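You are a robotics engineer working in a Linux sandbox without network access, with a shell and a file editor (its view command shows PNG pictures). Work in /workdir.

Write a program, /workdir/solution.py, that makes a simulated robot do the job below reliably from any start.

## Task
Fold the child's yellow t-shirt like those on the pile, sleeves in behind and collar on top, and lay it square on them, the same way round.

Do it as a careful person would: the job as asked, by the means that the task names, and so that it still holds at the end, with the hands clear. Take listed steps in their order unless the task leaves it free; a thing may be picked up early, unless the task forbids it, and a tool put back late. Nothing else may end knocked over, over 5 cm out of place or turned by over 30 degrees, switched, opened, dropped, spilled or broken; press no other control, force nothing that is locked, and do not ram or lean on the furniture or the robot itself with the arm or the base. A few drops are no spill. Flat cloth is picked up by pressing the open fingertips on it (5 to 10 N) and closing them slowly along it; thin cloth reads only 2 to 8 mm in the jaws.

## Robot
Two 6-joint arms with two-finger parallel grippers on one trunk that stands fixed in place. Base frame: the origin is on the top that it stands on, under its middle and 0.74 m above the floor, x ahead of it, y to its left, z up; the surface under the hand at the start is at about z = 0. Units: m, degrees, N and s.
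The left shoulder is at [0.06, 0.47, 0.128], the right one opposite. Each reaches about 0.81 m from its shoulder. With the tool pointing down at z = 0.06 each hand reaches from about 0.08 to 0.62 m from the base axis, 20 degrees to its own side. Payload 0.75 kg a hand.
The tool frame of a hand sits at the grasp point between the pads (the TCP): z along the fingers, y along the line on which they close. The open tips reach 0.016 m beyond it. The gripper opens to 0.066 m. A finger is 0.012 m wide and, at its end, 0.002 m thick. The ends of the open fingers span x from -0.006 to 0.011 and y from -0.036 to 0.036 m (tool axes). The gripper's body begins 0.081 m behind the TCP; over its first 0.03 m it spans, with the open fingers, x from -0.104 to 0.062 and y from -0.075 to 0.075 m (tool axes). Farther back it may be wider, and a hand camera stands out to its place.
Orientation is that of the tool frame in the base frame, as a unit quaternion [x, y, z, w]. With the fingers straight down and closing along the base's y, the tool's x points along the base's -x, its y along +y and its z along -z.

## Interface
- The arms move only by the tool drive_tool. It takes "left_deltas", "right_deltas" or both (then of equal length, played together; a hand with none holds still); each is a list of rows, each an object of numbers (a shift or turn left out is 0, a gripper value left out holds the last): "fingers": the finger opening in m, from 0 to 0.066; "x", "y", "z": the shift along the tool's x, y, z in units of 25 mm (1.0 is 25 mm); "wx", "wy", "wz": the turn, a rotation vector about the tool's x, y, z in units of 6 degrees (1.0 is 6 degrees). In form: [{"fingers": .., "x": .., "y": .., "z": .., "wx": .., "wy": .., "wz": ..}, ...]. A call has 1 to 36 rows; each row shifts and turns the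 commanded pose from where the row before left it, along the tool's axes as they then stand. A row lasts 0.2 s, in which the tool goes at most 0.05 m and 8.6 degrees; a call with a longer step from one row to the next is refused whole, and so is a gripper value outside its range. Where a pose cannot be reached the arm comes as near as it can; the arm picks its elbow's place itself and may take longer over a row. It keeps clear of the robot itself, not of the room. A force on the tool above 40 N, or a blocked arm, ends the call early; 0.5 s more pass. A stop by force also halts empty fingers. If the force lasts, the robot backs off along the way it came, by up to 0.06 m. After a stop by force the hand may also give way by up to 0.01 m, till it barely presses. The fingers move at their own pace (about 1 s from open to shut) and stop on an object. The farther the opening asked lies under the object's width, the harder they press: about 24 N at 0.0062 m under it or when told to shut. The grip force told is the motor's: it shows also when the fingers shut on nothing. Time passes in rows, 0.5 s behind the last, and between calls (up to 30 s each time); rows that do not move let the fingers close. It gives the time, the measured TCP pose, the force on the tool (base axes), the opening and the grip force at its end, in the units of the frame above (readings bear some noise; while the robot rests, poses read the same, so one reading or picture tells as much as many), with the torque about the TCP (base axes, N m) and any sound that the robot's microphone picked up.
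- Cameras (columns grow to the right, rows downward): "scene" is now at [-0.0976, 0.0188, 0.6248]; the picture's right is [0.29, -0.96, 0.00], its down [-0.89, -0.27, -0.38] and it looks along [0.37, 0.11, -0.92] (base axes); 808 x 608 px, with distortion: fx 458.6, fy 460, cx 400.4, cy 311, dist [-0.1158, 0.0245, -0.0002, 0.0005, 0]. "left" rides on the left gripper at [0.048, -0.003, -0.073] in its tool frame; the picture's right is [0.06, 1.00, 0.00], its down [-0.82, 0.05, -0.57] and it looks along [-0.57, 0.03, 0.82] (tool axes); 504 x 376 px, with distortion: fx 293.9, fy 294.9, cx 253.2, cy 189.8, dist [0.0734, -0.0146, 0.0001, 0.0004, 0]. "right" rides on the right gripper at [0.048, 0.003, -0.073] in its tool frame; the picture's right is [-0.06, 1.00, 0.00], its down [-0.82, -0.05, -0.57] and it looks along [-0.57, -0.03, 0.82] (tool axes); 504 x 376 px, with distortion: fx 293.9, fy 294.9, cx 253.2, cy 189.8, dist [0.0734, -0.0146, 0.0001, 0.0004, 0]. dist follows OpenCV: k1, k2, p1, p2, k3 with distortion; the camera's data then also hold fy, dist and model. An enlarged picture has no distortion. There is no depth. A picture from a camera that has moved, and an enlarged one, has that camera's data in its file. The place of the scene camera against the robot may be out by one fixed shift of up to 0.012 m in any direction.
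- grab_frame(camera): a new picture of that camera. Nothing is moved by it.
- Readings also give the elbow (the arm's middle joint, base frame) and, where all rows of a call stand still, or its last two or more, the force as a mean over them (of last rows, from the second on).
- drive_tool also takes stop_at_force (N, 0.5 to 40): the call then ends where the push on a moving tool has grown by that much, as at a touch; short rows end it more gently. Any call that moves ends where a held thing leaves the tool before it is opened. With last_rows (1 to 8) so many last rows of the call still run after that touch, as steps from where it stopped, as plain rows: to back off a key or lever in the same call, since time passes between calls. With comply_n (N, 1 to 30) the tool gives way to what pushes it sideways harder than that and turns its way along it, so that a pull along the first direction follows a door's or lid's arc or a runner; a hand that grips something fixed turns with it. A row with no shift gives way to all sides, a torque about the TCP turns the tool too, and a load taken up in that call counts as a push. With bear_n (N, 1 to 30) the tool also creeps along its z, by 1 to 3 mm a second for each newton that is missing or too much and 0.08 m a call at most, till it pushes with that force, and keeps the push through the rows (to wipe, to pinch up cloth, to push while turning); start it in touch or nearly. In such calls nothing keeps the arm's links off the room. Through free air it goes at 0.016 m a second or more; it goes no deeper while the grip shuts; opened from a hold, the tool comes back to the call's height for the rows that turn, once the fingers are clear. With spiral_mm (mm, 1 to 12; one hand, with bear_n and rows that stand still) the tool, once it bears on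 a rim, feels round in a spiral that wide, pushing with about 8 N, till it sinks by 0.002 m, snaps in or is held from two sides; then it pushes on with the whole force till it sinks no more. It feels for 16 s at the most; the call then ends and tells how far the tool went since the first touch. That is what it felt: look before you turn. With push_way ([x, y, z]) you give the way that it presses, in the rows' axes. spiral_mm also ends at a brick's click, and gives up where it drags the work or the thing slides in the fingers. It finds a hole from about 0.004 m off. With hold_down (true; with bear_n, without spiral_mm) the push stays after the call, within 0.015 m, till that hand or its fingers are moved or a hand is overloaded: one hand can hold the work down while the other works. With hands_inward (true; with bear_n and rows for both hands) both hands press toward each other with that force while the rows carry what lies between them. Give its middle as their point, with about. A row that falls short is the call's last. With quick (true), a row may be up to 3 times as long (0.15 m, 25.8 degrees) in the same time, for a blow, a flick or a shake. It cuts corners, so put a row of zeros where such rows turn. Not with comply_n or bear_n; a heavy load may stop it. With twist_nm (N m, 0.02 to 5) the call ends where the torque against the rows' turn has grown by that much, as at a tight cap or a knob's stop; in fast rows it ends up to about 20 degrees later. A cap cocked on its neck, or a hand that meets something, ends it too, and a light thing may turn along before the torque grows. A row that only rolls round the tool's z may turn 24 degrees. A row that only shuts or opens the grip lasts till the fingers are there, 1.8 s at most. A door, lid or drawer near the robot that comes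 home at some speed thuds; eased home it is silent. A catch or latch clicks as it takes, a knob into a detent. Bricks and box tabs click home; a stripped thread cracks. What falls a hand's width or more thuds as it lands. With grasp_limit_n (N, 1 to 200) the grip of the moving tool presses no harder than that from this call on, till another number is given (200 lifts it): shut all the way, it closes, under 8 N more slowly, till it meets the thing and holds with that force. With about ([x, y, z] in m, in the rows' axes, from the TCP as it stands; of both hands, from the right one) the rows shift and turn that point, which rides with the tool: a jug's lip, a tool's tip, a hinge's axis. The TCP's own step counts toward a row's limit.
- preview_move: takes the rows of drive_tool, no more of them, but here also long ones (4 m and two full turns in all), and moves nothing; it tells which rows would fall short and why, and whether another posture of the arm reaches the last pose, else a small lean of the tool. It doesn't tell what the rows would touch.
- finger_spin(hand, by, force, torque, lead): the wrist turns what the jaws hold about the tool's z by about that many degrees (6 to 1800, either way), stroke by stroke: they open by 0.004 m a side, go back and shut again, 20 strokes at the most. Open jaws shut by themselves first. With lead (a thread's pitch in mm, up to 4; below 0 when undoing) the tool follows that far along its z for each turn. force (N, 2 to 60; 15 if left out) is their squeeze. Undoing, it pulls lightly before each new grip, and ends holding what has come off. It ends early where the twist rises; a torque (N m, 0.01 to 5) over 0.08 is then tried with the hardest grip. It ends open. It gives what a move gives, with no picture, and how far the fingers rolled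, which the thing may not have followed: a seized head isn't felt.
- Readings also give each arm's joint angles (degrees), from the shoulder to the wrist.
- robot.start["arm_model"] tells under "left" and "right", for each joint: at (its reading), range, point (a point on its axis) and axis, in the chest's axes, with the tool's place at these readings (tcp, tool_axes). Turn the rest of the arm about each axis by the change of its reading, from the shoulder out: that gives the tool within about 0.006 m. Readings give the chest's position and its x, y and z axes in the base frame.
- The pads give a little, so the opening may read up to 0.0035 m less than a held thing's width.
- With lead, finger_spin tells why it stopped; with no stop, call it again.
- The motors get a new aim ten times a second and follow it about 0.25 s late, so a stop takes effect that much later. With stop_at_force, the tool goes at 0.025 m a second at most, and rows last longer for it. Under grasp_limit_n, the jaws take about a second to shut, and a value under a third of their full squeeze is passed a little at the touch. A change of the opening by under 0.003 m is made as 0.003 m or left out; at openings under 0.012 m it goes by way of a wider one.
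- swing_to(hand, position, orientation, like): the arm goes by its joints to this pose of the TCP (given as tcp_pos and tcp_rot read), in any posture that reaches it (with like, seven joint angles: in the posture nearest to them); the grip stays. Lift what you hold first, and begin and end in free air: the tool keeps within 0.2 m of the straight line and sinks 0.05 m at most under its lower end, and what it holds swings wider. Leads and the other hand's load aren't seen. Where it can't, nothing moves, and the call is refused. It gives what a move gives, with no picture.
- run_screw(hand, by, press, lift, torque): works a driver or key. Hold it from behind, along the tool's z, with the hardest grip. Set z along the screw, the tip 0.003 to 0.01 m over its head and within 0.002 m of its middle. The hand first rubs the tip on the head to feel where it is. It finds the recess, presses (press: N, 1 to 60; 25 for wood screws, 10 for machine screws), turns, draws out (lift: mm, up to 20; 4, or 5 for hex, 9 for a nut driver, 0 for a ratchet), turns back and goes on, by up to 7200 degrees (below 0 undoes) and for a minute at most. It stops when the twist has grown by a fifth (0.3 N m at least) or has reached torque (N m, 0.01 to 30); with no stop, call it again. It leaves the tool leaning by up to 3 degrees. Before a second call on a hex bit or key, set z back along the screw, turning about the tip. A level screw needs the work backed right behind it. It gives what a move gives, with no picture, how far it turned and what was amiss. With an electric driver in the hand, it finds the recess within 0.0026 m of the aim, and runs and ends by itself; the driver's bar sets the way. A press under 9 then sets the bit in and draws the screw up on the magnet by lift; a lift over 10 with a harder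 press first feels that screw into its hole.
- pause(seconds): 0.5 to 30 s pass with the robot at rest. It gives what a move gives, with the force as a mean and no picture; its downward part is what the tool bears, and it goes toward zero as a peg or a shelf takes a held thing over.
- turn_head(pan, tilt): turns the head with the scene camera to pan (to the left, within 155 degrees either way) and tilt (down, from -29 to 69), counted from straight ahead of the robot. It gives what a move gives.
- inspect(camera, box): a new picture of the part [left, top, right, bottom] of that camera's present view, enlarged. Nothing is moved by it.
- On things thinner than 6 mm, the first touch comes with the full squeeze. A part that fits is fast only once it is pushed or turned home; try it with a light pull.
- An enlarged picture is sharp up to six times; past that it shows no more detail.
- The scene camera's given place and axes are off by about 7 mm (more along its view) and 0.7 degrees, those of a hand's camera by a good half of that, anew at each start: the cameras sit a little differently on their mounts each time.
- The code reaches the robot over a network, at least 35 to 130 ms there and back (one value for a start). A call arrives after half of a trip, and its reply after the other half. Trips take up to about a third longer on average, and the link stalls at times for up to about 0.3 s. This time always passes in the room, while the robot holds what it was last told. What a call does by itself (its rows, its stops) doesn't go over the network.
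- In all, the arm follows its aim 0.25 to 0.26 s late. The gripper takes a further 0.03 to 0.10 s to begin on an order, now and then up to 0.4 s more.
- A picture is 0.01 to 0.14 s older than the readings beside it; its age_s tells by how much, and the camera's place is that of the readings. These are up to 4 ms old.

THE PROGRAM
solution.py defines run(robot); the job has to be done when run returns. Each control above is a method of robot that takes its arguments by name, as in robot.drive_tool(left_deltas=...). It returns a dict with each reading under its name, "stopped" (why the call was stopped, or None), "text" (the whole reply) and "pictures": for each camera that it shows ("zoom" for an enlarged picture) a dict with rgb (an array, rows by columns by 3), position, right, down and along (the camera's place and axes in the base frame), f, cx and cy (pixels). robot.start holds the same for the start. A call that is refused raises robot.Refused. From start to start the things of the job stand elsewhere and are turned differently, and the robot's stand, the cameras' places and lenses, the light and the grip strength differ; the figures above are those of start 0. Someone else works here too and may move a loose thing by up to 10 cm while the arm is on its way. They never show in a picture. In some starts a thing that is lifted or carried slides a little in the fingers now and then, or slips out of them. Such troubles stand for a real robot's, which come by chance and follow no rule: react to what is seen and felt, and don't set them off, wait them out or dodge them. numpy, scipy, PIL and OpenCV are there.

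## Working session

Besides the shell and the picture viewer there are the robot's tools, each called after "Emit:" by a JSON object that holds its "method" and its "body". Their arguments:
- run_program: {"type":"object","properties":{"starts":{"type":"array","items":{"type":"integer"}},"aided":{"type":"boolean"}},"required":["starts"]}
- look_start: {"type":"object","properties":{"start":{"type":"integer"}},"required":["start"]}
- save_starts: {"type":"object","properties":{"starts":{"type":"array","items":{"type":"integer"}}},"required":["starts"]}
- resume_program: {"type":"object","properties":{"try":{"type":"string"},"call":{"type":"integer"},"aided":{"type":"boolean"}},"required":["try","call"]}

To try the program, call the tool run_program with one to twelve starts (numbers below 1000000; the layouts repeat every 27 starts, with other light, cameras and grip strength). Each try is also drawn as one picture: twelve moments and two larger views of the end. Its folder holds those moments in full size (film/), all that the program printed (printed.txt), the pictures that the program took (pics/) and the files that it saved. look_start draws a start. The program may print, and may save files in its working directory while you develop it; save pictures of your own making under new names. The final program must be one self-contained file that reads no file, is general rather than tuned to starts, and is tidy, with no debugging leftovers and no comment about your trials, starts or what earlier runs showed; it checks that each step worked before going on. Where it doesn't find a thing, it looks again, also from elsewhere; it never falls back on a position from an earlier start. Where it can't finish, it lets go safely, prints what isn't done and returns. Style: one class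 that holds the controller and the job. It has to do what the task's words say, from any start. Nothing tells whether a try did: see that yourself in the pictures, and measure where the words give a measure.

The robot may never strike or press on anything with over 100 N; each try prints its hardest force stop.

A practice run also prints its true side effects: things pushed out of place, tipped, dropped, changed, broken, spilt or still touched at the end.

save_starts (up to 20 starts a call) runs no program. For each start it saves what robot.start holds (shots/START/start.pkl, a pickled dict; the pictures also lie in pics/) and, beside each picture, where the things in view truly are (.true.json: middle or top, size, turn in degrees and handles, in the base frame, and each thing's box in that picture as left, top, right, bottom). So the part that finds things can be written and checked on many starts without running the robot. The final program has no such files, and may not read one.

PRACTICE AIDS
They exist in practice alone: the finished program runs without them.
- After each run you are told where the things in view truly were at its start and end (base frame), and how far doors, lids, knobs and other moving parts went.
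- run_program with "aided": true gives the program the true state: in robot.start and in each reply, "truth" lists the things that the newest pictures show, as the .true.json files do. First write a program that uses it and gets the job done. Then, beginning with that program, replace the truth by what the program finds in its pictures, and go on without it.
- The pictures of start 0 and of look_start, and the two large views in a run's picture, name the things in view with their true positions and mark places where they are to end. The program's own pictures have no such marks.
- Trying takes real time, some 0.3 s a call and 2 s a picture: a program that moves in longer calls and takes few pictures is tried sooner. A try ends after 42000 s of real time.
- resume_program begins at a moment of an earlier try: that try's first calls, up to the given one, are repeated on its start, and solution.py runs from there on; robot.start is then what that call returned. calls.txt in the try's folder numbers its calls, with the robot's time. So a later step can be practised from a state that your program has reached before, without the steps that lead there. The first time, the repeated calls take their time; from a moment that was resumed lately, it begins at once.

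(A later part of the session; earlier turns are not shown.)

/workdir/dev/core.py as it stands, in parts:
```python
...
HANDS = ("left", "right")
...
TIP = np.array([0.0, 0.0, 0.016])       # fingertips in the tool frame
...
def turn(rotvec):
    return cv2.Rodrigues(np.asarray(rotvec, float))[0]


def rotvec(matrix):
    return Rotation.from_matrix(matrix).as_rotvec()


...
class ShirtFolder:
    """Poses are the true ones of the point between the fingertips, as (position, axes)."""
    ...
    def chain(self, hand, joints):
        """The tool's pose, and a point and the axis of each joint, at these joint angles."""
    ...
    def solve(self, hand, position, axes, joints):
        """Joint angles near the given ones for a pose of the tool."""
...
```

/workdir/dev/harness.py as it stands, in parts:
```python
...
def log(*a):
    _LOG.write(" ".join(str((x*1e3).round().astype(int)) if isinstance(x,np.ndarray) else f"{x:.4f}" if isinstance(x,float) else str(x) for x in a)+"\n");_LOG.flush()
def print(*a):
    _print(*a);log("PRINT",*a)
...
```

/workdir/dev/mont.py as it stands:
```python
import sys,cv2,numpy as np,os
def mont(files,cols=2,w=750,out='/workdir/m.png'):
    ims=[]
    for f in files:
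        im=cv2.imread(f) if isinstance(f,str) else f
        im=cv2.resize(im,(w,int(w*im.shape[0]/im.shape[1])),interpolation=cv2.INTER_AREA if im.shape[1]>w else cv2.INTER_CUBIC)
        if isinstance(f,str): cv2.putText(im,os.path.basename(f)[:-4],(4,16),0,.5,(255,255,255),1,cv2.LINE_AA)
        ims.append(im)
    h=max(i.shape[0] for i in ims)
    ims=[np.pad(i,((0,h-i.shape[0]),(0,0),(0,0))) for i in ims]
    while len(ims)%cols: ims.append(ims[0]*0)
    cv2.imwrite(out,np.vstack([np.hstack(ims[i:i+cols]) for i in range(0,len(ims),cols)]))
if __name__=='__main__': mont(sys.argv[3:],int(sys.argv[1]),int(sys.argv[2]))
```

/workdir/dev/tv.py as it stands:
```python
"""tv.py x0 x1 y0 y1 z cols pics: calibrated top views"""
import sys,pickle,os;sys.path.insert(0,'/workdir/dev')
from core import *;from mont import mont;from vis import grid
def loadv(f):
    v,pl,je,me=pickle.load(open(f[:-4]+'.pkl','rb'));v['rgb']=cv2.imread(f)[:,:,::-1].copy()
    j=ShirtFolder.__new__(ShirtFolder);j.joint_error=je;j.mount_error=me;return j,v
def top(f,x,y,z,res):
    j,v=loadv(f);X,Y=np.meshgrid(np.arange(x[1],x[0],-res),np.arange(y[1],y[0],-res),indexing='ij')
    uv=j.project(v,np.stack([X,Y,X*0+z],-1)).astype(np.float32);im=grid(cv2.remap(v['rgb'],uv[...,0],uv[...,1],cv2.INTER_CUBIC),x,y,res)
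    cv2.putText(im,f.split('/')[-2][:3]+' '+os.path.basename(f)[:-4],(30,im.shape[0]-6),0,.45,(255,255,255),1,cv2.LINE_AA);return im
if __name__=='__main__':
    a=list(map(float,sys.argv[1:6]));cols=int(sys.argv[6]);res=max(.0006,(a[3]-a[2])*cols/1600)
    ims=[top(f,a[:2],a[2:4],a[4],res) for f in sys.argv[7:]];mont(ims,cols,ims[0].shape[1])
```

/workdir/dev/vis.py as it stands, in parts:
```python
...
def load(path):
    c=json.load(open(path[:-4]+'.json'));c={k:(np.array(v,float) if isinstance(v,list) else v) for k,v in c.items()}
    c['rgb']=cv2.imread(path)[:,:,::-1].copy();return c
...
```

Emit:
{"method": "run_program", "body": {"starts": [0,1,2,3,4,5,6,7,8,9], "aided": true}}

```text
start 0: the program ran to its end; ended at 158 s after 109 calls; force stops 0; side effects: none; picture: runs/014_start0/film.png
truly, at the start (base frame, m): yellow t-shirt middle [0.241, 0.02, 0.002], its own corners (two of the hem, then the upper outer ends) [[0.424, 0.155, 0.002], [0.423, -0.114, 0.005], [0.154, -0.189, 0.003], [0.154, 0.229, 0.003]], the middle of its top edge [0.081, 0.02, 0.002], 100% lying open; folded pink t-shirt middle [0.295, 0.366, 0.03], turned 113.0 degrees; folded teal t-shirt middle [0.295, 0.369, 0.01], turned 110.0 degrees
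truly, at the end (base frame, m): yellow t-shirt middle [0.336, 0.382, 0.06], its own corners (two of the hem, then the upper outer ends) [[0.325, 0.323, 0.042], [0.257, 0.412, 0.042], [0.349, 0.345, 0.069], [0.302, 0.418, 0.058]], the middle of its top edge [0.274, 0.349, 0.042], 25% lying open; folded pink t-shirt middle [0.295, 0.366, 0.03], turned 113.0 degrees; folded teal t-shirt middle [0.295, 0.369, 0.01], turned 110.0 degrees

start 1: the program crashed; ended at 75 s after 55 calls; force stops 0; side effects: none; picture: runs/014_start1/film.png
truly, at the start (base frame, m): yellow t-shirt middle [0.241, 0.02, 0.002], its own corners (two of the hem, then the upper outer ends) [[0.424, 0.155, 0.002], [0.423, -0.114, 0.005], [0.154, -0.189, 0.003], [0.154, 0.229, 0.003]], the middle of its top edge [0.081, 0.02, 0.002], 100% lying open; folded pink t-shirt middle [0.255, 0.354, 0.03], turned 64.0 degrees; folded teal t-shirt middle [0.262, 0.362, 0.01], turned 62.0 degrees
truly, at the end (base frame, m): yellow t-shirt middle [0.241, 0.002, 0.004], its own corners (two of the hem, then the upper outer ends) [[0.422, 0.096, 0.007], [0.42, -0.109, 0.004], [0.151, -0.183, 0.003], [0.166, -0.025, 0.011]], the middle of its top edge [0.08, 0.026, 0.002], 82% lying open
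Traceback (most recent call last):
  File "solution.py", line 493, in run
    s.fold_side(1);s.fold_side(-1);s.checkpoint('two')
                   ~~~~~~~~~~~^^^^
  File "solution.py", line 365, in fold_side
    grip = near[np.argmax(near @ way)] - 0.008 * way
                ~~~~~~~~~^^^^^^^^^^^^
ValueError: attempt to get argmax of an empty sequence

start 2: the program ran to its end; ended at 164 s after 110 calls; force stops 0; side effects: none; picture: runs/014_start2/film.png
truly, at the start (base frame, m): yellow t-shirt middle [0.241, 0.02, 0.002], its own corners (two of the hem, then the upper outer ends) [[0.423, 0.155, 0.002], [0.424, -0.114, 0.005], [0.154, -0.189, 0.003], [0.153, 0.229, 0.003]], the middle of its top edge [0.081, 0.02, 0.002], 100% lying open; folded pink t-shirt middle [0.312, 0.305, 0.03], turned 93.0 degrees; folded teal t-shirt middle [0.313, 0.313, 0.01], turned 91.0 degrees
truly, at the end (base frame, m): yellow t-shirt middle [0.369, 0.307, 0.056], its own corners (two of the hem, then the upper outer ends) [[0.3, 0.262, 0.042], [0.317, 0.332, 0.048], [0.364, 0.252, 0.057], [0.36, 0.348, 0.069]], the middle of its top edge [0.289, 0.31, 0.043], 24% lying open; folded pink t-shirt middle [0.312, 0.305, 0.03], turned 93.0 degrees; folded teal t-shirt middle [0.313, 0.313, 0.01], turned 91.0 degrees

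start 3: the program ran to its end; ended at 174 s after 109 calls; force stops 0; side effects: none; picture: runs/014_start3/film.png
truly, at the start (base frame, m): yellow t-shirt middle [0.241, 0.02, 0.002], its own corners (two of the hem, then the upper outer ends) [[0.424, 0.155, 0.002], [0.423, -0.114, 0.005], [0.154, -0.189, 0.003], [0.154, 0.229, 0.003]], the middle of its top edge [0.081, 0.02, 0.002], 100% lying open; folded pink t-shirt middle [0.28, 0.391, 0.03], turned 115.0 degrees; folded teal t-shirt middle [0.279, 0.394, 0.01], turned 112.0 degrees
truly, at the end (base frame, m): yellow t-shirt middle [0.339, 0.405, 0.055], its own corners (two of the hem, then the upper outer ends) [[0.267, 0.356, 0.042], [0.221, 0.423, 0.05], [0.369, 0.363, 0.047], [0.312, 0.442, 0.051]], the middle of its top edge [0.276, 0.37, 0.058], 25% lying open; folded pink t-shirt middle [0.28, 0.391, 0.03], turned 115.0 degrees; folded teal t-shirt middle [0.279, 0.394, 0.01], turned 112.0 degrees

start 4: the program crashed; ended at 138 s after 97 calls; force stops 0; side effects: child tee is still touched; picture: runs/014_start4/film.png
truly, at the start (base frame, m): yellow t-shirt middle [0.241, 0.02, 0.002], its own corners (two of the hem, then the upper outer ends) [[0.423, 0.155, 0.002], [0.424, -0.114, 0.005], [0.154, -0.189, 0.003], [0.153, 0.229, 0.003]], the middle of its top edge [0.081, 0.02, 0.002], 100% lying open; folded pink t-shirt middle [0.275, 0.416, 0.03], turned 65.0 degrees; folded teal t-shirt middle [0.282, 0.425, 0.01], turned 62.0 degrees
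truly, at the end (base frame, m): yellow t-shirt middle [0.241, 0.025, 0.013], its own corners (two of the hem, then the upper outer ends) [[0.275, 0.025, 0.027], [0.269, 0.037, 0.02], [0.203, 0.072, 0.019], [0.212, -0.03, 0.011]], the middle of its top edge [0.129, 0.018, 0.002], 31% lying open; folded pink t-shirt middle [0.275, 0.416, 0.03], turned 65.0 degrees; folded teal t-shirt middle [0.282, 0.425, 0.01], turned 62.0 degrees
Traceback (most recent call last):
  File "solution.py", line 495, in run
    s.transfer(*v[2:],pile);s.truth()
    ~~~~~~~~~~^^^^^^^^^^^^^
  File "solution.py", line 474, in transfer
    s.follow({h:[(p+.01*UP+UP*.22*np.sin(t)-al*.09*(1-np.cos(t)),fingers_down(y-90,tilt*(1-t/1.57),y+180),0.) for t in np.linspace(0,1.57,11)[1:]]})
    ~~~~~~~~^^^^^^^^^^^^^^^^^^^^^^^^^^^^^^^^^^^^^^^^^^^^^^^^^^^^^^^^^^^^^^^^^^^^^^^^^^^^^^^^^^^^^^^^^^^^^^^^^^^^^^^^^^^^^^^^^^^^^^^^^^^^^^^^^^^^^^^^
  File "solution.py", line 413, in follow
    ok=super().follow(paths,**k);o=s.state
  File "solution.py", line 120, in follow
    self.state = self.robot.drive_tool(**rows)
                 ~~~~~~~~~~~~~~~~~~~~~^^^^^^^^
  File "solution.py", line 396, in g
    s.n+=1;return f(**a)
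                  ~^^^^^
Refused: row 1 steps farther than a row can; nothing moved

start 5: the program ran to its end; ended at 160 s after 105 calls; force stops 0; side effects: none; picture: runs/014_start5/film.png
truly, at the start (base frame, m): yellow t-shirt middle [0.241, 0.02, 0.002], its own corners (two of the hem, then the upper outer ends) [[0.424, 0.155, 0.002], [0.423, -0.114, 0.005], [0.154, -0.189, 0.003], [0.154, 0.229, 0.003]], the middle of its top edge [0.081, 0.02, 0.002], 100% lying open; folded pink t-shirt middle [0.247, 0.363, 0.03], turned 126.0 degrees; folded teal t-shirt middle [0.246, 0.374, 0.01], turned 123.0 degrees
truly, at the end (base frame, m): yellow t-shirt middle [0.303, 0.401, 0.055], its own corners (two of the hem, then the upper outer ends) [[0.305, 0.311, 0.013], [0.229, 0.423, 0.043], [0.332, 0.38, 0.045], [0.263, 0.435, 0.06]], the middle of its top edge [0.244, 0.346, 0.053], 24% lying open; folded pink t-shirt middle [0.247, 0.363, 0.03], turned 126.0 degrees; folded teal t-shirt middle [0.246, 0.374, 0.01], turned 123.0 degrees

start 6: the program ran to its end; ended at 165 s after 108 calls; force stops 0; side effects: none; picture: runs/014_start6/film.png
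truly, at the start (base frame, m): yellow t-shirt middle [0.241, 0.02, 0.002], its own corners (two of the hem, then the upper outer ends) [[0.423, 0.155, 0.002], [0.424, -0.114, 0.005], [0.154, -0.189, 0.003], [0.153, 0.229, 0.003]], the middle of its top edge [0.081, 0.02, 0.002], 100% lying open; folded pink t-shirt middle [0.298, 0.396, 0.03], turned 106.0 degrees; folded teal t-shirt middle [0.298, 0.399, 0.01], turned 103.0 degrees
truly, at the end (base frame, m): yellow t-shirt middle [0.384, 0.416, 0.04], its own corners (two of the hem, then the upper outer ends) [[0.355, 0.368, 0.055], [0.331, 0.431, 0.048], [0.399, 0.363, 0.054], [0.365, 0.462, 0.059]], the middle of its top edge [0.302, 0.397, 0.052], 23% lying open; folded pink t-shirt middle [0.298, 0.396, 0.03], turned 106.0 degrees; folded teal t-shirt middle [0.298, 0.399, 0.01], turned 103.0 degrees

start 7: the program crashed; ended at 141 s after 98 calls; force stops 0; side effects: child tee is still touched; picture: runs/014_start7/film.png
truly, at the start (base frame, m): yellow t-shirt middle [0.241, 0.02, 0.002], its own corners (two of the hem, then the upper outer ends) [[0.423, 0.155, 0.002], [0.424, -0.114, 0.005], [0.154, -0.189, 0.003], [0.153, 0.229, 0.003]], the middle of its top edge [0.081, 0.02, 0.002], 100% lying open; folded pink t-shirt middle [0.306, 0.344, 0.03], turned 112.0 degrees; folded teal t-shirt middle [0.306, 0.347, 0.01], turned 109.0 degrees
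truly, at the end (base frame, m): yellow t-shirt middle [0.2, 0.02, 0.014], its own corners (two of the hem, then the upper outer ends) [[0.203, 0.062, 0.039], [0.184, -0.02, 0.029], [0.192, 0.077, 0.01], [0.2, -0.03, 0.007]], the middle of its top edge [0.118, 0.018, 0.002], 23% lying open; folded pink t-shirt middle [0.306, 0.344, 0.03], turned 112.0 degrees; folded teal t-shirt middle [0.306, 0.347, 0.01], turned 109.0 degrees
Traceback (most recent call last):
  File "solution.py", line 495, in run
    s.transfer(*v[2:],pile);s.truth()
    ~~~~~~~~~~^^^^^^^^^^^^^
  File "solution.py", line 474, in transfer
    s.follow({h:[(p+.01*UP+UP*.22*np.sin(t)-al*.09*(1-np.cos(t)),fingers_down(y-90,tilt*(1-t/1.57),y+180),0.) for t in np.linspace(0,1.57,11)[1:]]})
    ~~~~~~~~^^^^^^^^^^^^^^^^^^^^^^^^^^^^^^^^^^^^^^^^^^^^^^^^^^^^^^^^^^^^^^^^^^^^^^^^^^^^^^^^^^^^^^^^^^^^^^^^^^^^^^^^^^^^^^^^^^^^^^^^^^^^^^^^^^^^^^^^
  File "solution.py", line 413, in follow
    ok=super().follow(paths,**k);o=s.state
  File "solution.py", line 120, in follow
    self.state = self.robot.drive_tool(**rows)
                 ~~~~~~~~~~~~~~~~~~~~~^^^^^^^^
  File "solution.py", line 396, in g
    s.n+=1;return f(**a)
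                  ~^^^^^
Refused: row 1 steps farther than a row can; nothing moved

start 8: the program crashed; ended at 80 s after 54 calls; force stops 0; side effects: none; picture: runs/014_start8/film.png
truly, at the start (base frame, m): yellow t-shirt middle [0.241, 0.02, 0.002], its own corners (two of the hem, then the upper outer ends) [[0.424, 0.155, 0.002], [0.423, -0.114, 0.005], [0.154, -0.189, 0.003], [0.154, 0.229, 0.003]], the middle of its top edge [0.081, 0.02, 0.002], 100% lying open; folded pink t-shirt middle [0.237, 0.358, 0.03], turned 66.0 degrees; folded teal t-shirt middle [0.244, 0.368, 0.01], turned 64.0 degrees
truly, at the end (base frame, m): yellow t-shirt middle [0.245, -0.032, 0.004], its own corners (two of the hem, then the upper outer ends) [[0.411, 0.084, 0.009], [0.441, -0.104, 0.003], [0.189, -0.225, 0.002], [0.186, -0.083, 0.013]], the middle of its top edge [0.084, -0.037, 0.002], 79% lying open
Traceback (most recent call last):
  File "solution.py", line 493, in run
    s.fold_side(1);s.fold_side(-1);s.checkpoint('two')
                   ~~~~~~~~~~~^^^^
  File "solution.py", line 365, in fold_side
    grip = near[np.argmax(near @ way)] - 0.008 * way
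                ~~~~~~~~~^^^^^^^^^^^^
ValueError: attempt to get argmax of an empty sequence

start 9: the program crashed; ended at 132 s after 97 calls; force stops 0; side effects: child tee is still touched; picture: runs/014_start9/film.png
truly, at the start (base frame, m): yellow t-shirt middle [0.241, 0.02, 0.002], its own corners (two of the hem, then the upper outer ends) [[0.424, 0.155, 0.002], [0.423, -0.114, 0.005], [0.154, -0.189, 0.003], [0.154, 0.229, 0.003]], the middle of its top edge [0.081, 0.02, 0.002], 100% lying open; folded pink t-shirt middle [0.264, 0.353, 0.03], turned 60.0 degrees; folded teal t-shirt middle [0.272, 0.359, 0.01], turned 58.0 degrees
truly, at the end (base frame, m): yellow t-shirt middle [0.246, 0.012, 0.013], its own corners (two of the hem, then the upper outer ends) [[0.279, -0.006, 0.028], [0.258, 0.035, 0.022], [0.214, 0.053, 0.021], [0.21, -0.033, 0.011]], the middle of its top edge [0.135, 0.019, 0.002], 32% lying open; folded pink t-shirt middle [0.264, 0.353, 0.03], turned 60.0 degrees; folded teal t-shirt middle [0.272, 0.359, 0.01], turned 58.0 degrees
Traceback (most recent call last):
  File "solution.py", line 495, in run
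    s.transfer(*v[2:],pile);s.truth()
    ~~~~~~~~~~^^^^^^^^^^^^^
  File "solution.py", line 474, in transfer
    s.follow({h:[(p+.01*UP+UP*.22*np.sin(t)-al*.09*(1-np.cos(t)),fingers_down(y-90,tilt*(1-t/1.57),y+180),0.) for t in np.linspace(0,1.57,11)[1:]]})
    ~~~~~~~~^^^^^^^^^^^^^^^^^^^^^^^^^^^^^^^^^^^^^^^^^^^^^^^^^^^^^^^^^^^^^^^^^^^^^^^^^^^^^^^^^^^^^^^^^^^^^^^^^^^^^^^^^^^^^^^^^^^^^^^^^^^^^^^^^^^^^^^^
  File "solution.py", line 413, in follow
    ok=super().follow(paths,**k);o=s.state
  File "solution.py", line 120, in follow
    self.state = self.robot.drive_tool(**rows)
                 ~~~~~~~~~~~~~~~~~~~~~^^^^^^^^
  File "solution.py", line 396, in g
    s.n+=1;return f(**a)
                  ~^^^^^
Refused: row 1 steps farther than a row can; nothing moved
```

```bash
cd /workdir; for s in 0 2 3 4 5 6 7 9; do grep -E "^\(|STRIP|PACK|held|>>" runs/014_start$s/log.txt | cut -c1-170; done; python3 dev/tv.py 0.04 .5 -.09 .13 .008 8 $(for s in 0 2 3 4 5 6 7 9; do ls runs/014_start$s/p*strip_s.png | head -1; done; for s in 0 2 3 4 5 6 7 9; do ls runs/014_start$s/p*strip_s.png | tail -1; done)
```

```text
('edge', 0.14, 0, 0.05)
STRIP angle 0.6982 near 0.0657 far 0.4174 0.4351 mid 0.0176 width [146 149 150 153 160 163 164 166]
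held True
PACK angle 0.2058 near 0.1159 far 0.2930 0.2949 mid 0.0165 width [144 146 148 149 150 152 158 160]
('twox', 0.14, 30, 0.05)
STRIP angle 0.6295 near 0.0617 far 0.4104 0.4240 mid 0.0220 width [152 152 151 153 154 155 156 157]
held True
PACK angle 1.2009 near 0.1055 far 0.2817 0.2817 mid 0.0231 width [156 158 155 153 152 151 150 151]
('twoy', 0.14, 0, 0.05)
STRIP angle 1.0820 near 0.0675 far 0.4167 0.4337 mid 0.0185 width [145 145 146 150 153 155 157 159]
held True
PACK angle -0.6545 near 0.1202 far 0.2777 0.2784 mid 0.0250 width [152 167 165 161 157 154 153 153]
('edge', 0.09, 30, 0.06)
STRIP angle 1.1861 near 0.0655 far 0.4155 0.4320 mid 0.0225 width [145 147 148 151 153 156 158 160]
held True
PACK angle 6.9813 near 0.1071 far 0.3404 0.3522 mid 0.0010 width [144 146 146 146 151 150 123  39]
('straddle', 0.09, 0, 0.06)
STRIP angle 6.5693 near 0.0640 far 0.4141 0.4279 mid -0.0333 width [133 142 150 158 170 180 190 198]
held True
PACK angle 5.0954 near 0.1273 far 0.3047 0.3070 mid -0.0251 width [133 136 140 149 165 173 167 165]
('twox', 0.09, 0, 0.06)
STRIP angle 1.9234 near 0.0621 far 0.4130 0.4293 mid 0.0180 width [148 149 151 151 155 159 161 161]
held True
PACK angle 7.7980 near 0.0884 far 0.2756 0.2756 mid 0.0005 width [161 165 160 154 155 150 151 153]
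('twoy', 0.09, 30, 0.06)
STRIP angle 0.4547 near 0.0688 far 0.4183 0.4347 mid 0.0170 width [142 144 145 148 152 153 155 157]
held True
PACK angle 1.6979 near 0.1040 far 0.2678 0.2681 mid 0.0090 width [142 156 163 159 154 153 150 151]
('edge', 0.12, 15, 0.05)
STRIP angle 1.1413 near 0.0684 far 0.4175 0.4318 mid 0.0137 width [153 153 153 154 156 157 158 159]
held True
PACK angle 0.3348 near 0.1138 far 0.3450 0.3519 mid 0.0165 width [151 151 151 151 149 150 115  60]
```

View /workdir/m.png

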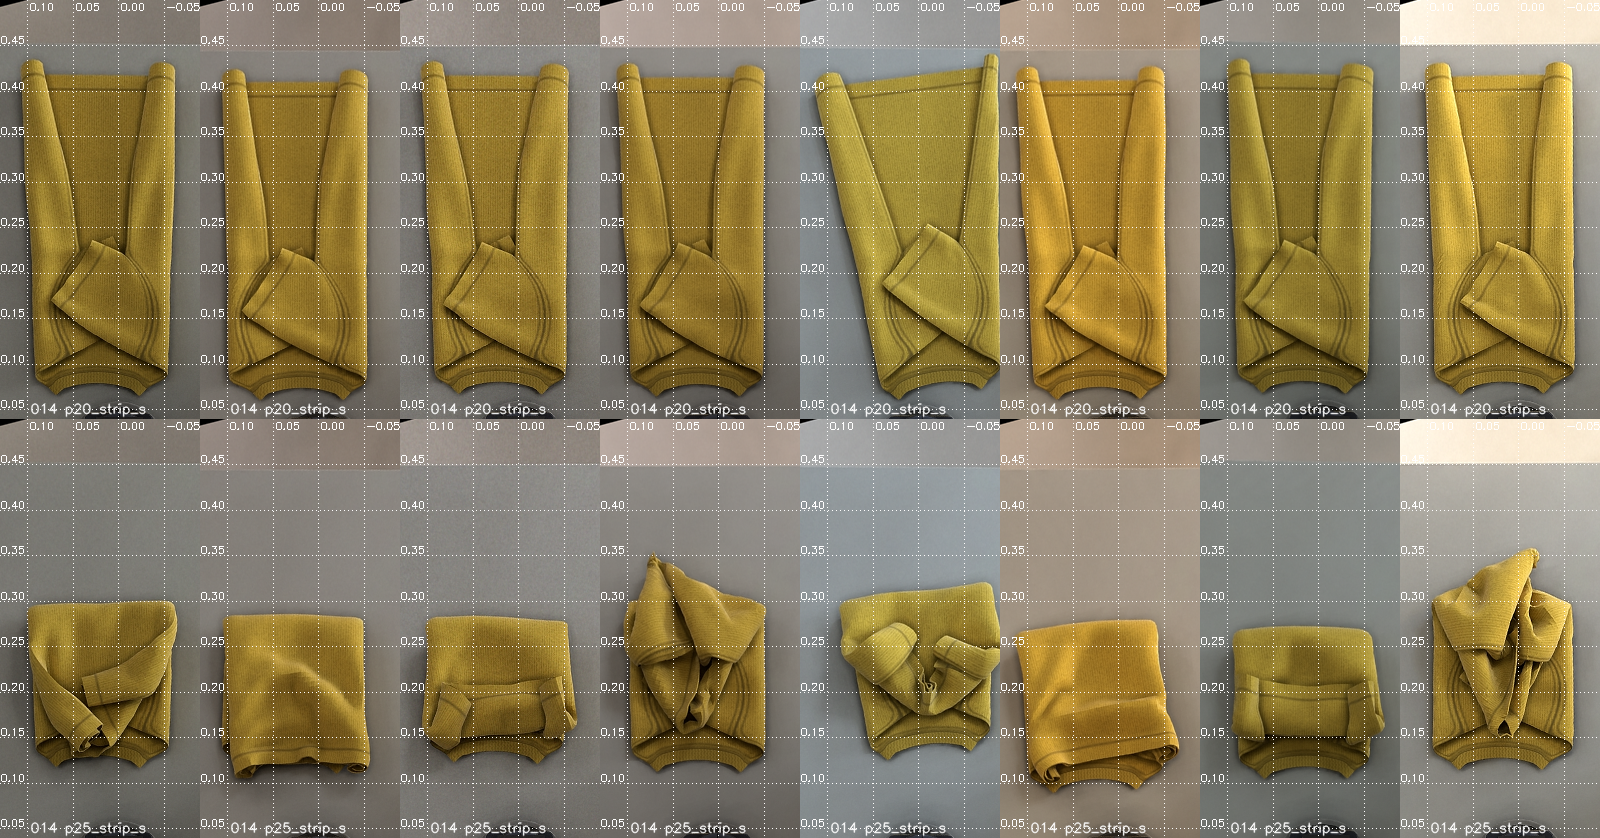

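```bash
cd /workdir; sed -n '/CHECKPOINT two/,$p' runs/014_start2/log.txt | grep -v pic | cut -c1-150; python3 - <<'E'
import sys,glob,cv2;sys.path.insert(0,'dev')
from mont import mont
ims=[]
for s in (2,6):
    for f in sorted(glob.glob(f'runs/014_start{s}/p*transfer*.png')):
        im=cv2.imread(f)
        if f.endswith('_s.png') and len(ims)%8<6: im=im[20:380,100:580]
        ims.append(im)
mont(ims,4,400)
E
```

```text
== CHECKPOINT two call 65
STRIP angle 0.6295 near 0.0617 far 0.4104 0.4240 mid 0.0220 width [152 152 151 153 154 155 156 157]
#67 half l t107 r667 [396  92  89] e [ 0  3 -1] F [-6.7, 6.5, -0.3] op 35.9 
#67 half r t107 r667 [398 -39  90] e [ 0 -3  0] F [-8.4, -8.6, -3.3] op 35.7 
#68 half l t108 r668 [401  88  45] e [ 5 -1  5] F [0.1, -0.5, 3.5] op 35.9 
#68 half r t108 r668 [403 -35  48] e [5 1 8] F [1.3, 1.6, 3.5] op 35.7 
#69 settle l t109 r668 [398  90  40] e [2 2 0] F [4.5, -3.1, 0.6] op 35.9 
#69 settle r t109 r668 [398 -37  41] e [ 1 -1  1] F [5.7, 4.6, 2.3] op 35.7 
#70 half l t110 r683 [398  87   4] e [ 1 -2  5] F [0.7, -0.8, 3.4] op 35.9 
#70 half r t110 r683 [398 -35   7] e [0 1 8] F [1.6, 1.4, 3.9] op 35.7 
#71 press l t111 r703 [398  86   3] e [ 2 -2 10] F [1.3, 1.0, 8.0] op 36.1 
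#71 press r t111 r703 [398 -35   3] e [0 1 9] F [1.3, 1.7, 4.8] op 35.7 
#72 press r t112 r722 [398 -34   2] e [ 1  2 11] F [0.7, 0.7, 6.8] op 35.7 
#74 shut l t117 r948 [396  84   3] e [-1 -5  9] F [-2.1, 2.6, 8.8] op 3.4 
#74 shut r t117 r948 [397 -32   2] e [ 0  5 11] F [-1.5, -1.5, 6.2] op 6.5 
held True
#76 half l t119 r1001 [443  87  11] e [-3 -2 -1] F [-9.0, 5.6, 1.6] op 3.2 
#76 half r t119 r1001 [444 -33  14] e [-4  3  2] F [-10.6, -8.8, -0.3] op 6.1 
#77 half l t121 r1067 [299  86 135] e [ 3 -2 -5] F [5.6, -8.1, 0.4] op 3.2 
#77 half r t121 r1067 [300 -36 135] e [ 3  1 -5] F [6.6, 9.2, 1.4] op 6.1 
#79 half l t124 r1147 [150  84  43] e [ 5 -2  3] F [1.3, -1.2, 2.3] op 3.2 
#79 half r t124 r1147 [151 -38  45] e [5 1 5] F [1.2, 1.3, 3.4] op 6.3 
#81 half l t126 r1187 [150  84  42] e [ 5 -2  2] F [0.7, 1.2, 2.6] op 45.1 
#81 half r t126 r1187 [151 -38  45] e [5 1 5] F [1.5, 1.2, 2.3] op 45.1 
#82 half l t127 r1217 [127  90  99] e [  3   4 -11] F [0.4, 0.4, -4.6] op 45.1 
#82 half r t127 r1217 [128 -43 101] e [ 2 -3 -9] F [1.0, -0.3, -4.9] op 45.1 
== CHECKPOINT half call 83
PACK angle 1.2009 near 0.1055 far 0.2817 0.2817 mid 0.0231 width [156 158 155 153 152 151 150 151]
#85 transfer l t134 r1228 [266  31 101] e [ 3  3 -1] F [-8.1, 10.3, -1.5] op 50.0 
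#86 transfer l t135 r1228 [268  27  60] e [ 4 -1  3] F [2.0, -0.9, 2.8] op 50.0 
#87 settle l t136 r1229 [265  29  56] e [ 1  0 -2] F [4.0, -4.3, 1.7] op 50.0 
#88 transfer l t138 r1238 [264  28  15] e [ 1 -1  4] F [1.2, -0.9, 3.3] op 50.0 
#89 press l t138 r1247 [264  28  13] e [1 0 5] F [2.4, -1.4, 5.7] op 49.8 
#91 transfer l t140 r1282 [260  25   5] e [ 2 -3 10] F [5.1, -4.7, 10.6] op 6.5 
#92 transfer l t140 r1315 [260  25   5] e [ 2 -3 10] F [4.8, -4.7, 11.6] op 6.5 
#94 transfer l t143 r1395 [167  24 220] e [ -1  -2 -10] F [3.8, -14.0, 4.3] op 6.1 
#96 transfer l t147 r1509 [270 116 244] e [ 0 -4 -6] F [4.9, -8.0, 2.6] op 6.1 
#97 transfer l t150 r1620 [280 157 245] e [ 0 -3 -5] F [6.3, -7.4, 3.6] op 6.1 
#99 transfer l t152 r1726 [241 300 248] e [ 4 -1 -2] F [6.0, -3.5, 1.4] op 6.1 
#101 transfer l t154 r1786 [316 305 192] e [-2  0 -1] F [-7.6, 1.9, -3.0] op 6.1 
#103 transfer l t156 r1871 [391 306  63] e [-1 -4  1] F [-8.1, 1.6, 1.1] op 6.1 
#105 transfer l t157 r1939 [391 306  62] e [-1 -3 -1] F [-8.5, 2.5, 0.7] op 30.0 
#106 transfer l t158 r1969 [432 306  70] e [ 0 -5 -2] F [-12.8, 3.0, -0.2] op 30.0 
#107 transfer l t160 r1991 [434 310 166] e [ 3 -1 -6] F [9.5, -2.5, 1.3] op 30.0 
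#108 transfer l t164 r1994 [401 101 249] e [ 1  1 -1] F [-3.6, 4.4, -1.2] op 30.0 
TRUTH {'name': 'yellow t-shirt', 'centre': [0.369, 0.307, 0.056], 'corners': [[0.283, 0.367, 0.054], [0.291, 0.235, 0.045], [0.437, 0.242, 0.044], [0.
TRUTH {'name': 'folded pink t-shirt', 'centre': [0.312, 0.305, 0.03], 'size': [0.163, 0.178, 0.02], 'yaw': 93.0, 'tilt': 0, 'foot_top_z': [0.02, 0.04]
TRUTH {'name': 'folded teal t-shirt', 'centre': [0.313, 0.313, 0.01], 'size': [0.163, 0.178, 0.02], 'yaw': 91.0, 'tilt': 0, 'foot_top_z': [-0.002, 0.0
```

View /workdir/m.png

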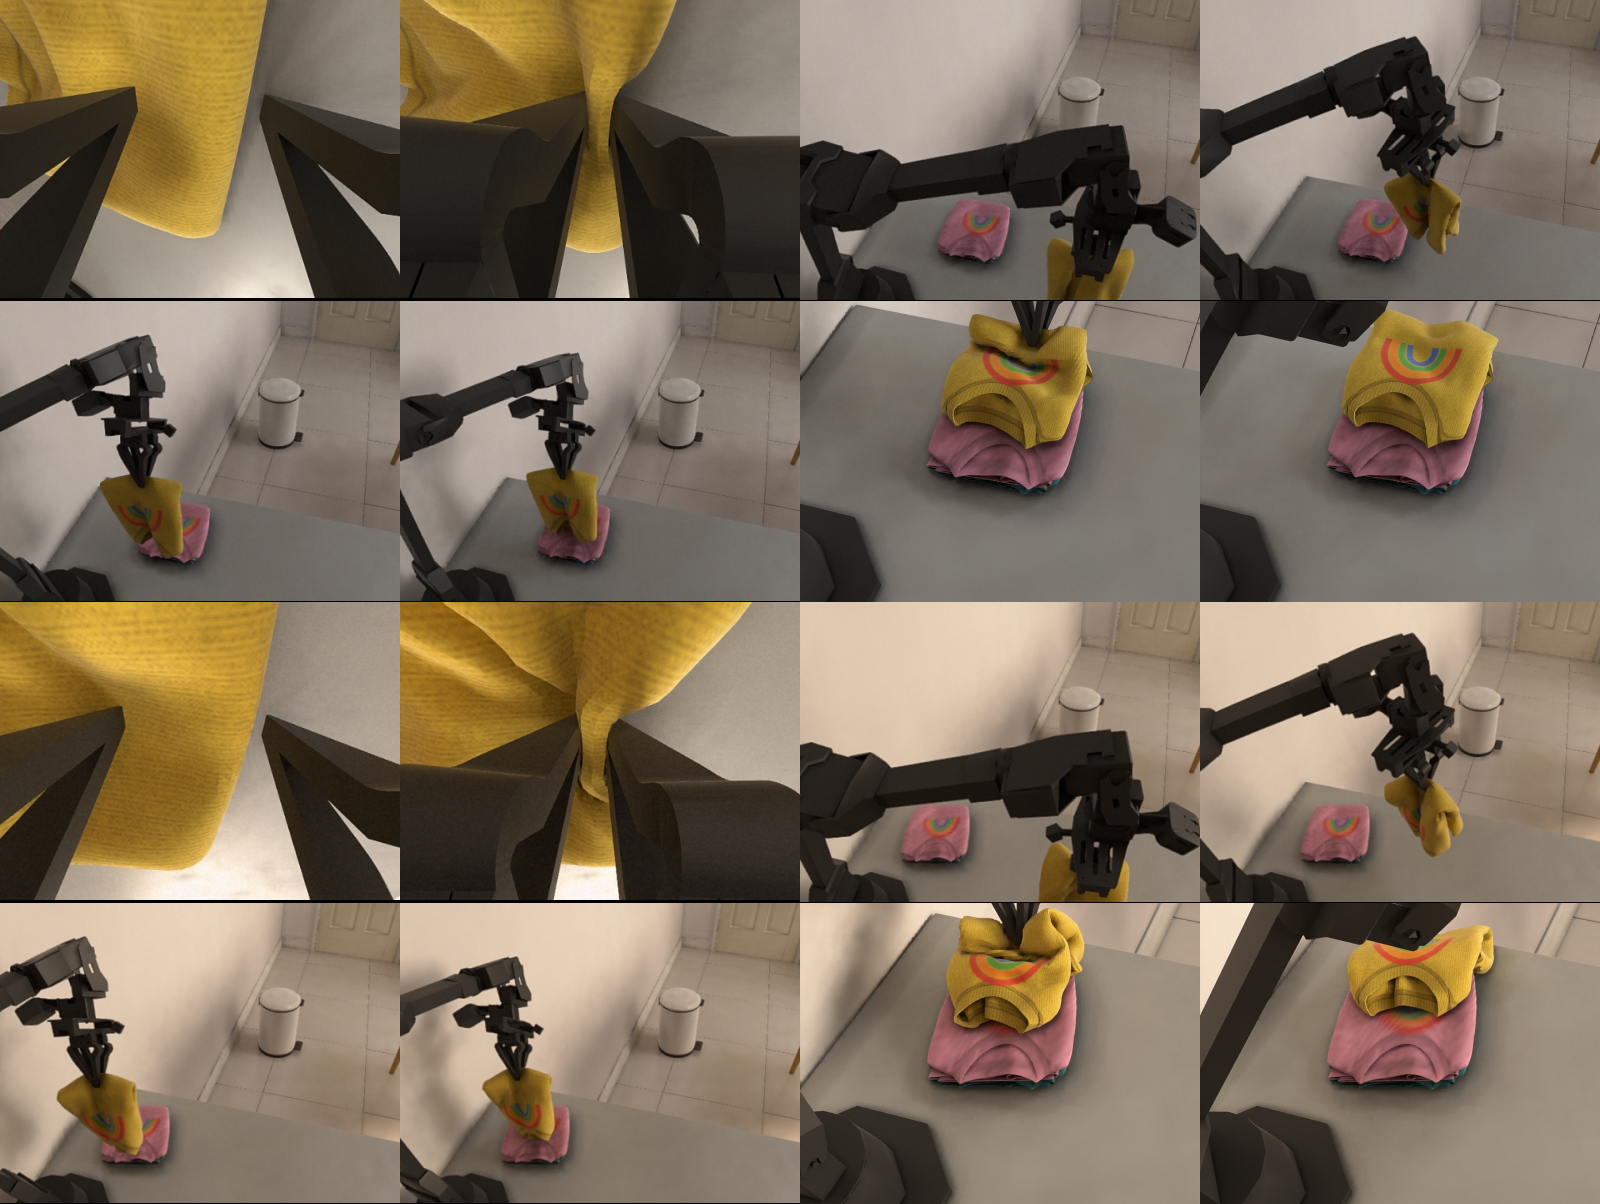

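```bash
cd /workdir; for s in 8 5; do grep -vE "pic" runs/014_start$s/log.txt | head -17| cut -c1-130; done; grep -E "^#" runs/014_start2/log.txt | sed -n 6,12p | cut -c1-130;  python3 dev/mont.py 4 400 runs/014_start1/p19*png runs/014_start8/p19*png runs/014_start8/film/{08,09,10}*png runs/014_start5/film/0{4,5,6}*png
```

```text
('twox', 0.12, 15, 0.05)
misfit 0.0007
#38 fold_side r t51 r53 [164 223  84] e [  4  -7 -16] F [-2.8, -17.3, -2.2] op 30.0 
#39 fold_side r t52 r54 [166 226  40] e [  6  -3 -10] F [0.8, 2.7, 2.6] op 30.0 
#41 fold_side r t54 r64 [159 229  14] e [ -1  -1 -11] F [-0.2, -0.5, 2.6] op 30.0 
#42 fold_side r t55 r84 [160 236   6] e [ 0  6 10] F [-0.8, -7.1, 12.0] op 29.9 
#43 shut r t60 r205 [165 237   6] e [ 6  7 10] F [3.4, 6.9, 10.8] op 3.6 
#44 fold_side r t64 r285 [160  37  30] e [ 2 -1 -5] F [-0.2, 2.1, 3.2] op 3.5 
#45 fold_side r t66 r314 [162  35  29] e [ 4 -2 -6] F [0.8, 1.9, 3.6] op 66.0 
#46 fold_side r t67 r339 [161  28  53] e [  3  -9 -22] F [-0.2, -1.6, -4.8] op 66.0 
#47 fold_side r t68 r340 [163  69  54] e [  5  -8 -11] F [-1.2, -9.6, -0.3] op 19.6 
#48 fold_side r t70 r345 [162  64  18] e [ 4 -3 -5] F [-0.2, 1.3, 3.3] op 19.6 
#49 fold_side r t72 r394 [159 -26  12] e [  1  -4 -11] F [1.0, 8.7, -3.6] op 19.6 
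#50 fold_side r t73 r423 [162 -30  81] e [ 4 -7 -9] F [-0.7, -7.8, 0.0] op 19.6 
#52 fold_side l t79 r431 [ 165 -185   92] e [ 3  3 -8] F [-1.9, 12.9, -0.8] op 30.0 
#53 fold_side l t80 r432 [ 166 -189   51] e [ 4 -1  1] F [-0.8, -1.7, 3.2] op 30.0 
('straddle', 0.09, 0, 0.06)
misfit 0.0005
#38 fold_side r t51 r54 [165 223  83] e [  3  -4 -17] F [-3.1, -15.3, -2.2] op 30.1 
#39 fold_side r t53 r55 [164 226  40] e [  2  -2 -10] F [-1.1, 0.7, 2.4] op 30.1 
#41 fold_side r t54 r62 [164 228  13] e [ -1  -2 -12] F [-2.9, -8.0, 2.4] op 30.1 
#42 fold_side r t55 r82 [166 235   6] e [ 1  6 10] F [-0.8, -3.7, 10.7] op 30.1 
#43 shut r t61 r219 [173 236   7] e [ 8  6 11] F [2.0, 6.8, 11.1] op 3.8 
#44 fold_side r t64 r310 [165  35  30] e [ 2 -3 -5] F [-0.2, 1.4, 3.2] op 3.6 
#45 fold_side r t66 r338 [165  34  30] e [ 2 -3 -5] F [-1.1, 0.1, 3.1] op 65.5 
#46 fold_side r t68 r371 [165  29  55] e [  3  -8 -20] F [1.2, 1.0, -4.5] op 65.5 
#47 fold_side r t69 r372 [167  70  55] e [  5  -7 -10] F [-1.3, -8.5, 0.1] op 20.0 
#48 fold_side r t70 r373 [165  66  19] e [ 2 -2 -4] F [-0.6, 1.1, 3.3] op 20.0 
#49 fold_side r t72 r414 [164 -26  12] e [  2  -3 -11] F [1.1, 8.0, -2.6] op 20.0 
#50 fold_side r t74 r433 [166 -28  82] e [ 4 -5 -8] F [-1.9, -7.9, -0.8] op 20.0 
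#52 fold_side l t80 r438 [ 163 -185   93] e [ 2  4 -7] F [-3.3, 13.1, 0.5] op 30.1 
#53 fold_side l t81 r439 [ 163 -188   51] e [2 0 1] F [0.5, -1.6, 4.2] op 30.1 
#55 fold_side l t82 r440 [ 182 -208   19] e [-2  3 -6] F [-4.9, 14.8, 0.7] op 30.1 
#44 fold_side r t63 r273 [154  41  41] e [-1  4  6] F [0.2, 1.9, 4.4] op 3.4 
#45 fold_side r t65 r294 [154  40  40] e [-1  3  5] F [-0.5, 1.3, 0.7] op 65.9 
#46 fold_side r t67 r296 [157  34  66] e [ 2 -4 -9] F [-0.5, -2.8, -3.1] op 65.9 
#47 fold_side r t68 r297 [159  73  64] e [ 4 -5 -1] F [-2.0, -10.1, 0.4] op 19.9 
#48 fold_side r t69 r298 [157  69  28] e [2 2 5] F [-0.1, 2.0, 3.7] op 19.9 
#49 fold_side r t71 r322 [155 -21  19] e [ 0  2 -4] F [1.6, 8.6, -1.8] op 19.9 
#50 fold_side r t72 r324 [157 -27  89] e [ 2 -4 -1] F [-1.2, -9.5, -0.9] op 19.9 
```

View /workdir/m.png

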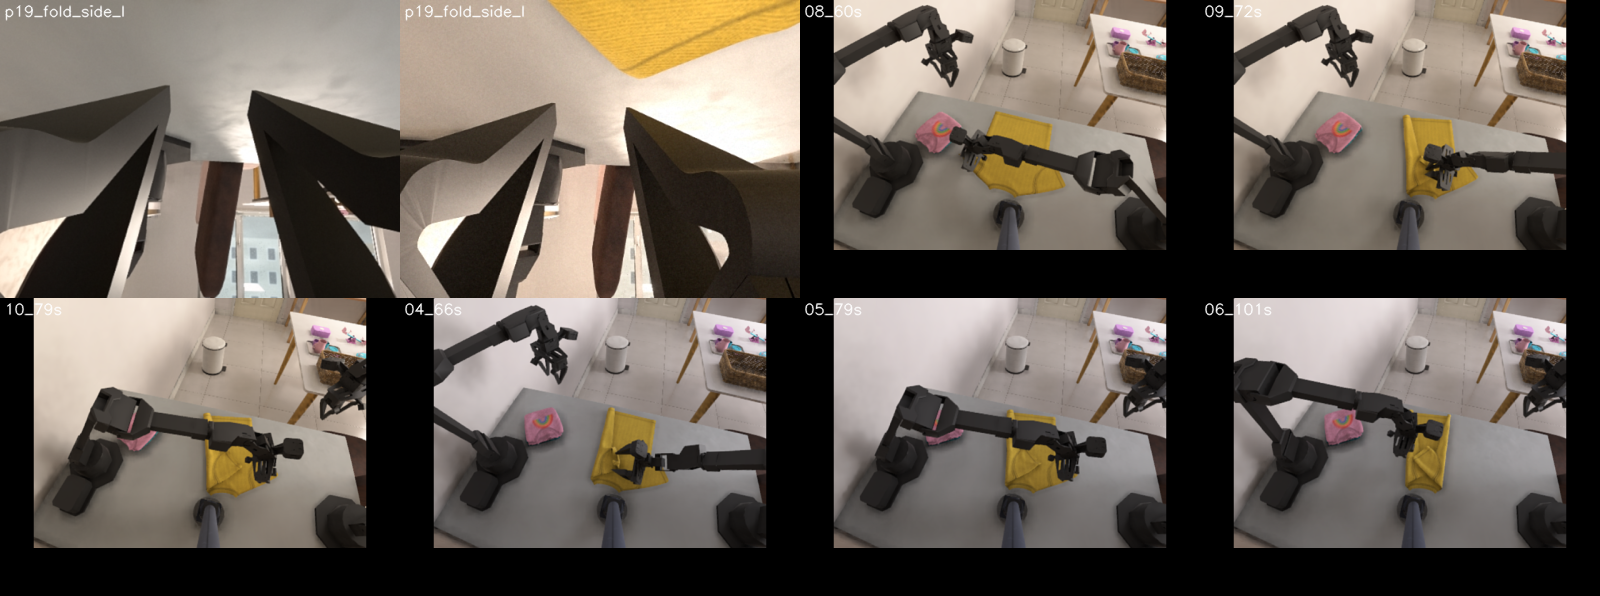

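```bash
cd /workdir/dev; cat > t9.py <<'E'
from t6 import *
np.set_printoptions(suppress=True,precision=2,linewidth=170)
for s in(0,1,2):
  S=pickle.load(open(f'../shots/{s}/start.pkl','rb'));j=ShirtFolder(types.SimpleNamespace(start=S))
  L=pickle.load(open(f'../runs/010_start{s}/log.pkl','rb'))
  for h in HANDS:
    E=[];Sg=[];G=[];Js=[];prev=None
    for n,c,o in L:
        q=np.radians(o[h+'_joint angles']);R=Rotation.from_quat(c[h][1]).as_matrix();p=c[h][0]
        if prev is not None and np.linalg.norm(p-prev[0])>.005:
            qq=prev[2];sw=rotvec(R@prev[1].T);qq=j.solve(h,prev[0]-prev[1]@TIP,prev[1],qq);st=np.zeros(7)
            for t in np.linspace(0,1,20)[1:]:
                Rt=turn(sw*t)@prev[1];q2=j.solve(h,prev[0]+(p-prev[0])*t-Rt@TIP,Rt,qq);st=np.clip(st+(q2-qq)/np.radians(.5),-1,1);qq=q2
            P,A,hg=j.chain(h,q);Js.append(np.cross(hg[:,1],P-hg[:,0]));E.append(q-qq);Sg.append(st)
            G.append(np.cross(hg[:,1],(hg[5,0]+P)/2-hg[:,0])[:,2])
        prev=(p,R,q)
    E,Sg,G,Js=map(np.array,(E,Sg,G,Js));r=E.copy();B=[]
    for k in range(7):
        X=np.c_[Sg[:,k],G[:,k]];b=np.linalg.solve(X.T@X+np.diag([.1,.02]),X.T@E[:,k]);r[:,k]-=X@b;B.append(b)
    c=lambda e:np.sqrt((np.einsum('nk,nkj->nj',e,Js)**2).mean(0))*1e3
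    print(s,h,'fric',np.degrees(B).T[0],'grav',np.degrees(B).T[1],'sd',np.degrees(r.std(0)),c(E),c(r))
E
python3 t9.py
```

```text
0 left fric [-0.22 -0.43  0.   -0.5  -0.52 -0.24 -0.39] grav [ 0.   -0.06  0.   -0.56 -1.85 -3.28  0.  ] sd [0.16 0.22 0.   0.26 0.45 0.29 0.33] [2.62 2.44 3.67] [1.37 0.93 1.18]
0 right fric [-0.14 -0.41  0.   -0.5  -0.48 -0.27 -0.42] grav [ 0.    0.22  0.   -0.81 -0.06 -3.11  0.  ] sd [0.17 0.18 0.   0.31 0.48 0.32 0.3 ] [2.58 2.16 3.59] [1.5  1.08 0.94]
1 left fric [-0.2  -0.35  0.   -0.69 -0.44 -0.3  -0.51] grav [ 0.    0.19  0.   -0.79 -1.04 -2.82  0.  ] sd [0.21 0.27 0.   0.44 0.52 0.36 0.52] [2.71 2.9  3.83] [1.37 1.26 1.4 ]
1 right fric [-0.33 -0.25  0.   -0.51 -0.55 -0.41 -0.5 ] grav [ 0.    0.4   0.   -1.2   0.48 -2.26 -0.  ] sd [0.16 0.28 0.   0.47 0.47 0.28 0.36] [3.42 2.13 3.54] [1.49 1.64 1.85]
2 left fric [-0.16 -0.47  0.   -0.47 -0.5  -0.28 -0.36] grav [ 0.    0.25  0.   -0.82 -0.61 -2.47 -0.  ] sd [0.22 0.21 0.   0.22 0.77 0.33 0.69] [2.1  2.42 3.66] [1.36 1.02 1.25]
2 right fric [-0.19 -0.38  0.   -0.67 -0.55 -0.27 -0.45] grav [ 0.    0.42  0.   -0.68 -0.57 -2.89 -0.  ] sd [0.26 0.37 0.   0.4  0.45 0.33 0.35] [3.22 2.37 4.03] [1.84 1.18 1.71]
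```

```bash
cd /workdir; grep TRUTH runs/014_start2/log.txt | head -1; python3 - <<'E'
import sys,glob,cv2;sys.path.insert(0,'dev')
from mont import mont
ims=[]
for s in (2,6):
    fs=sorted(glob.glob(f'runs/014_start{s}/p*half*.png'))+sorted(glob.glob(f'runs/014_start{s}/p*strip*.png'))[-1:]
    for f in fs[1:]:
        im=cv2.imread(f)
        if 'strip' in f: im=im[250:700,200:650]
        elif f.endswith('_s.png'): im=im[100:700,100:750]
        ims.append(im)
mont(ims,4,420)
E
```

```text
TRUTH {'name': 'yellow t-shirt', 'centre': [0.369, 0.307, 0.056], 'corners': [[0.283, 0.367, 0.054], [0.291, 0.235, 0.045], [0.437, 0.242, 0.044], [0.429, 0.381, 0.07]], 'top_z': 0.079, 'own_corners': [[0.3, 0.262, 0.042], [0.317, 0.332, 0.048], [0.364, 0.252, 0.057], [0.36, 0.348, 0.069]], 'lies_open': 0.24, 'neck': [0.289, 0.31, 0.043]}
```

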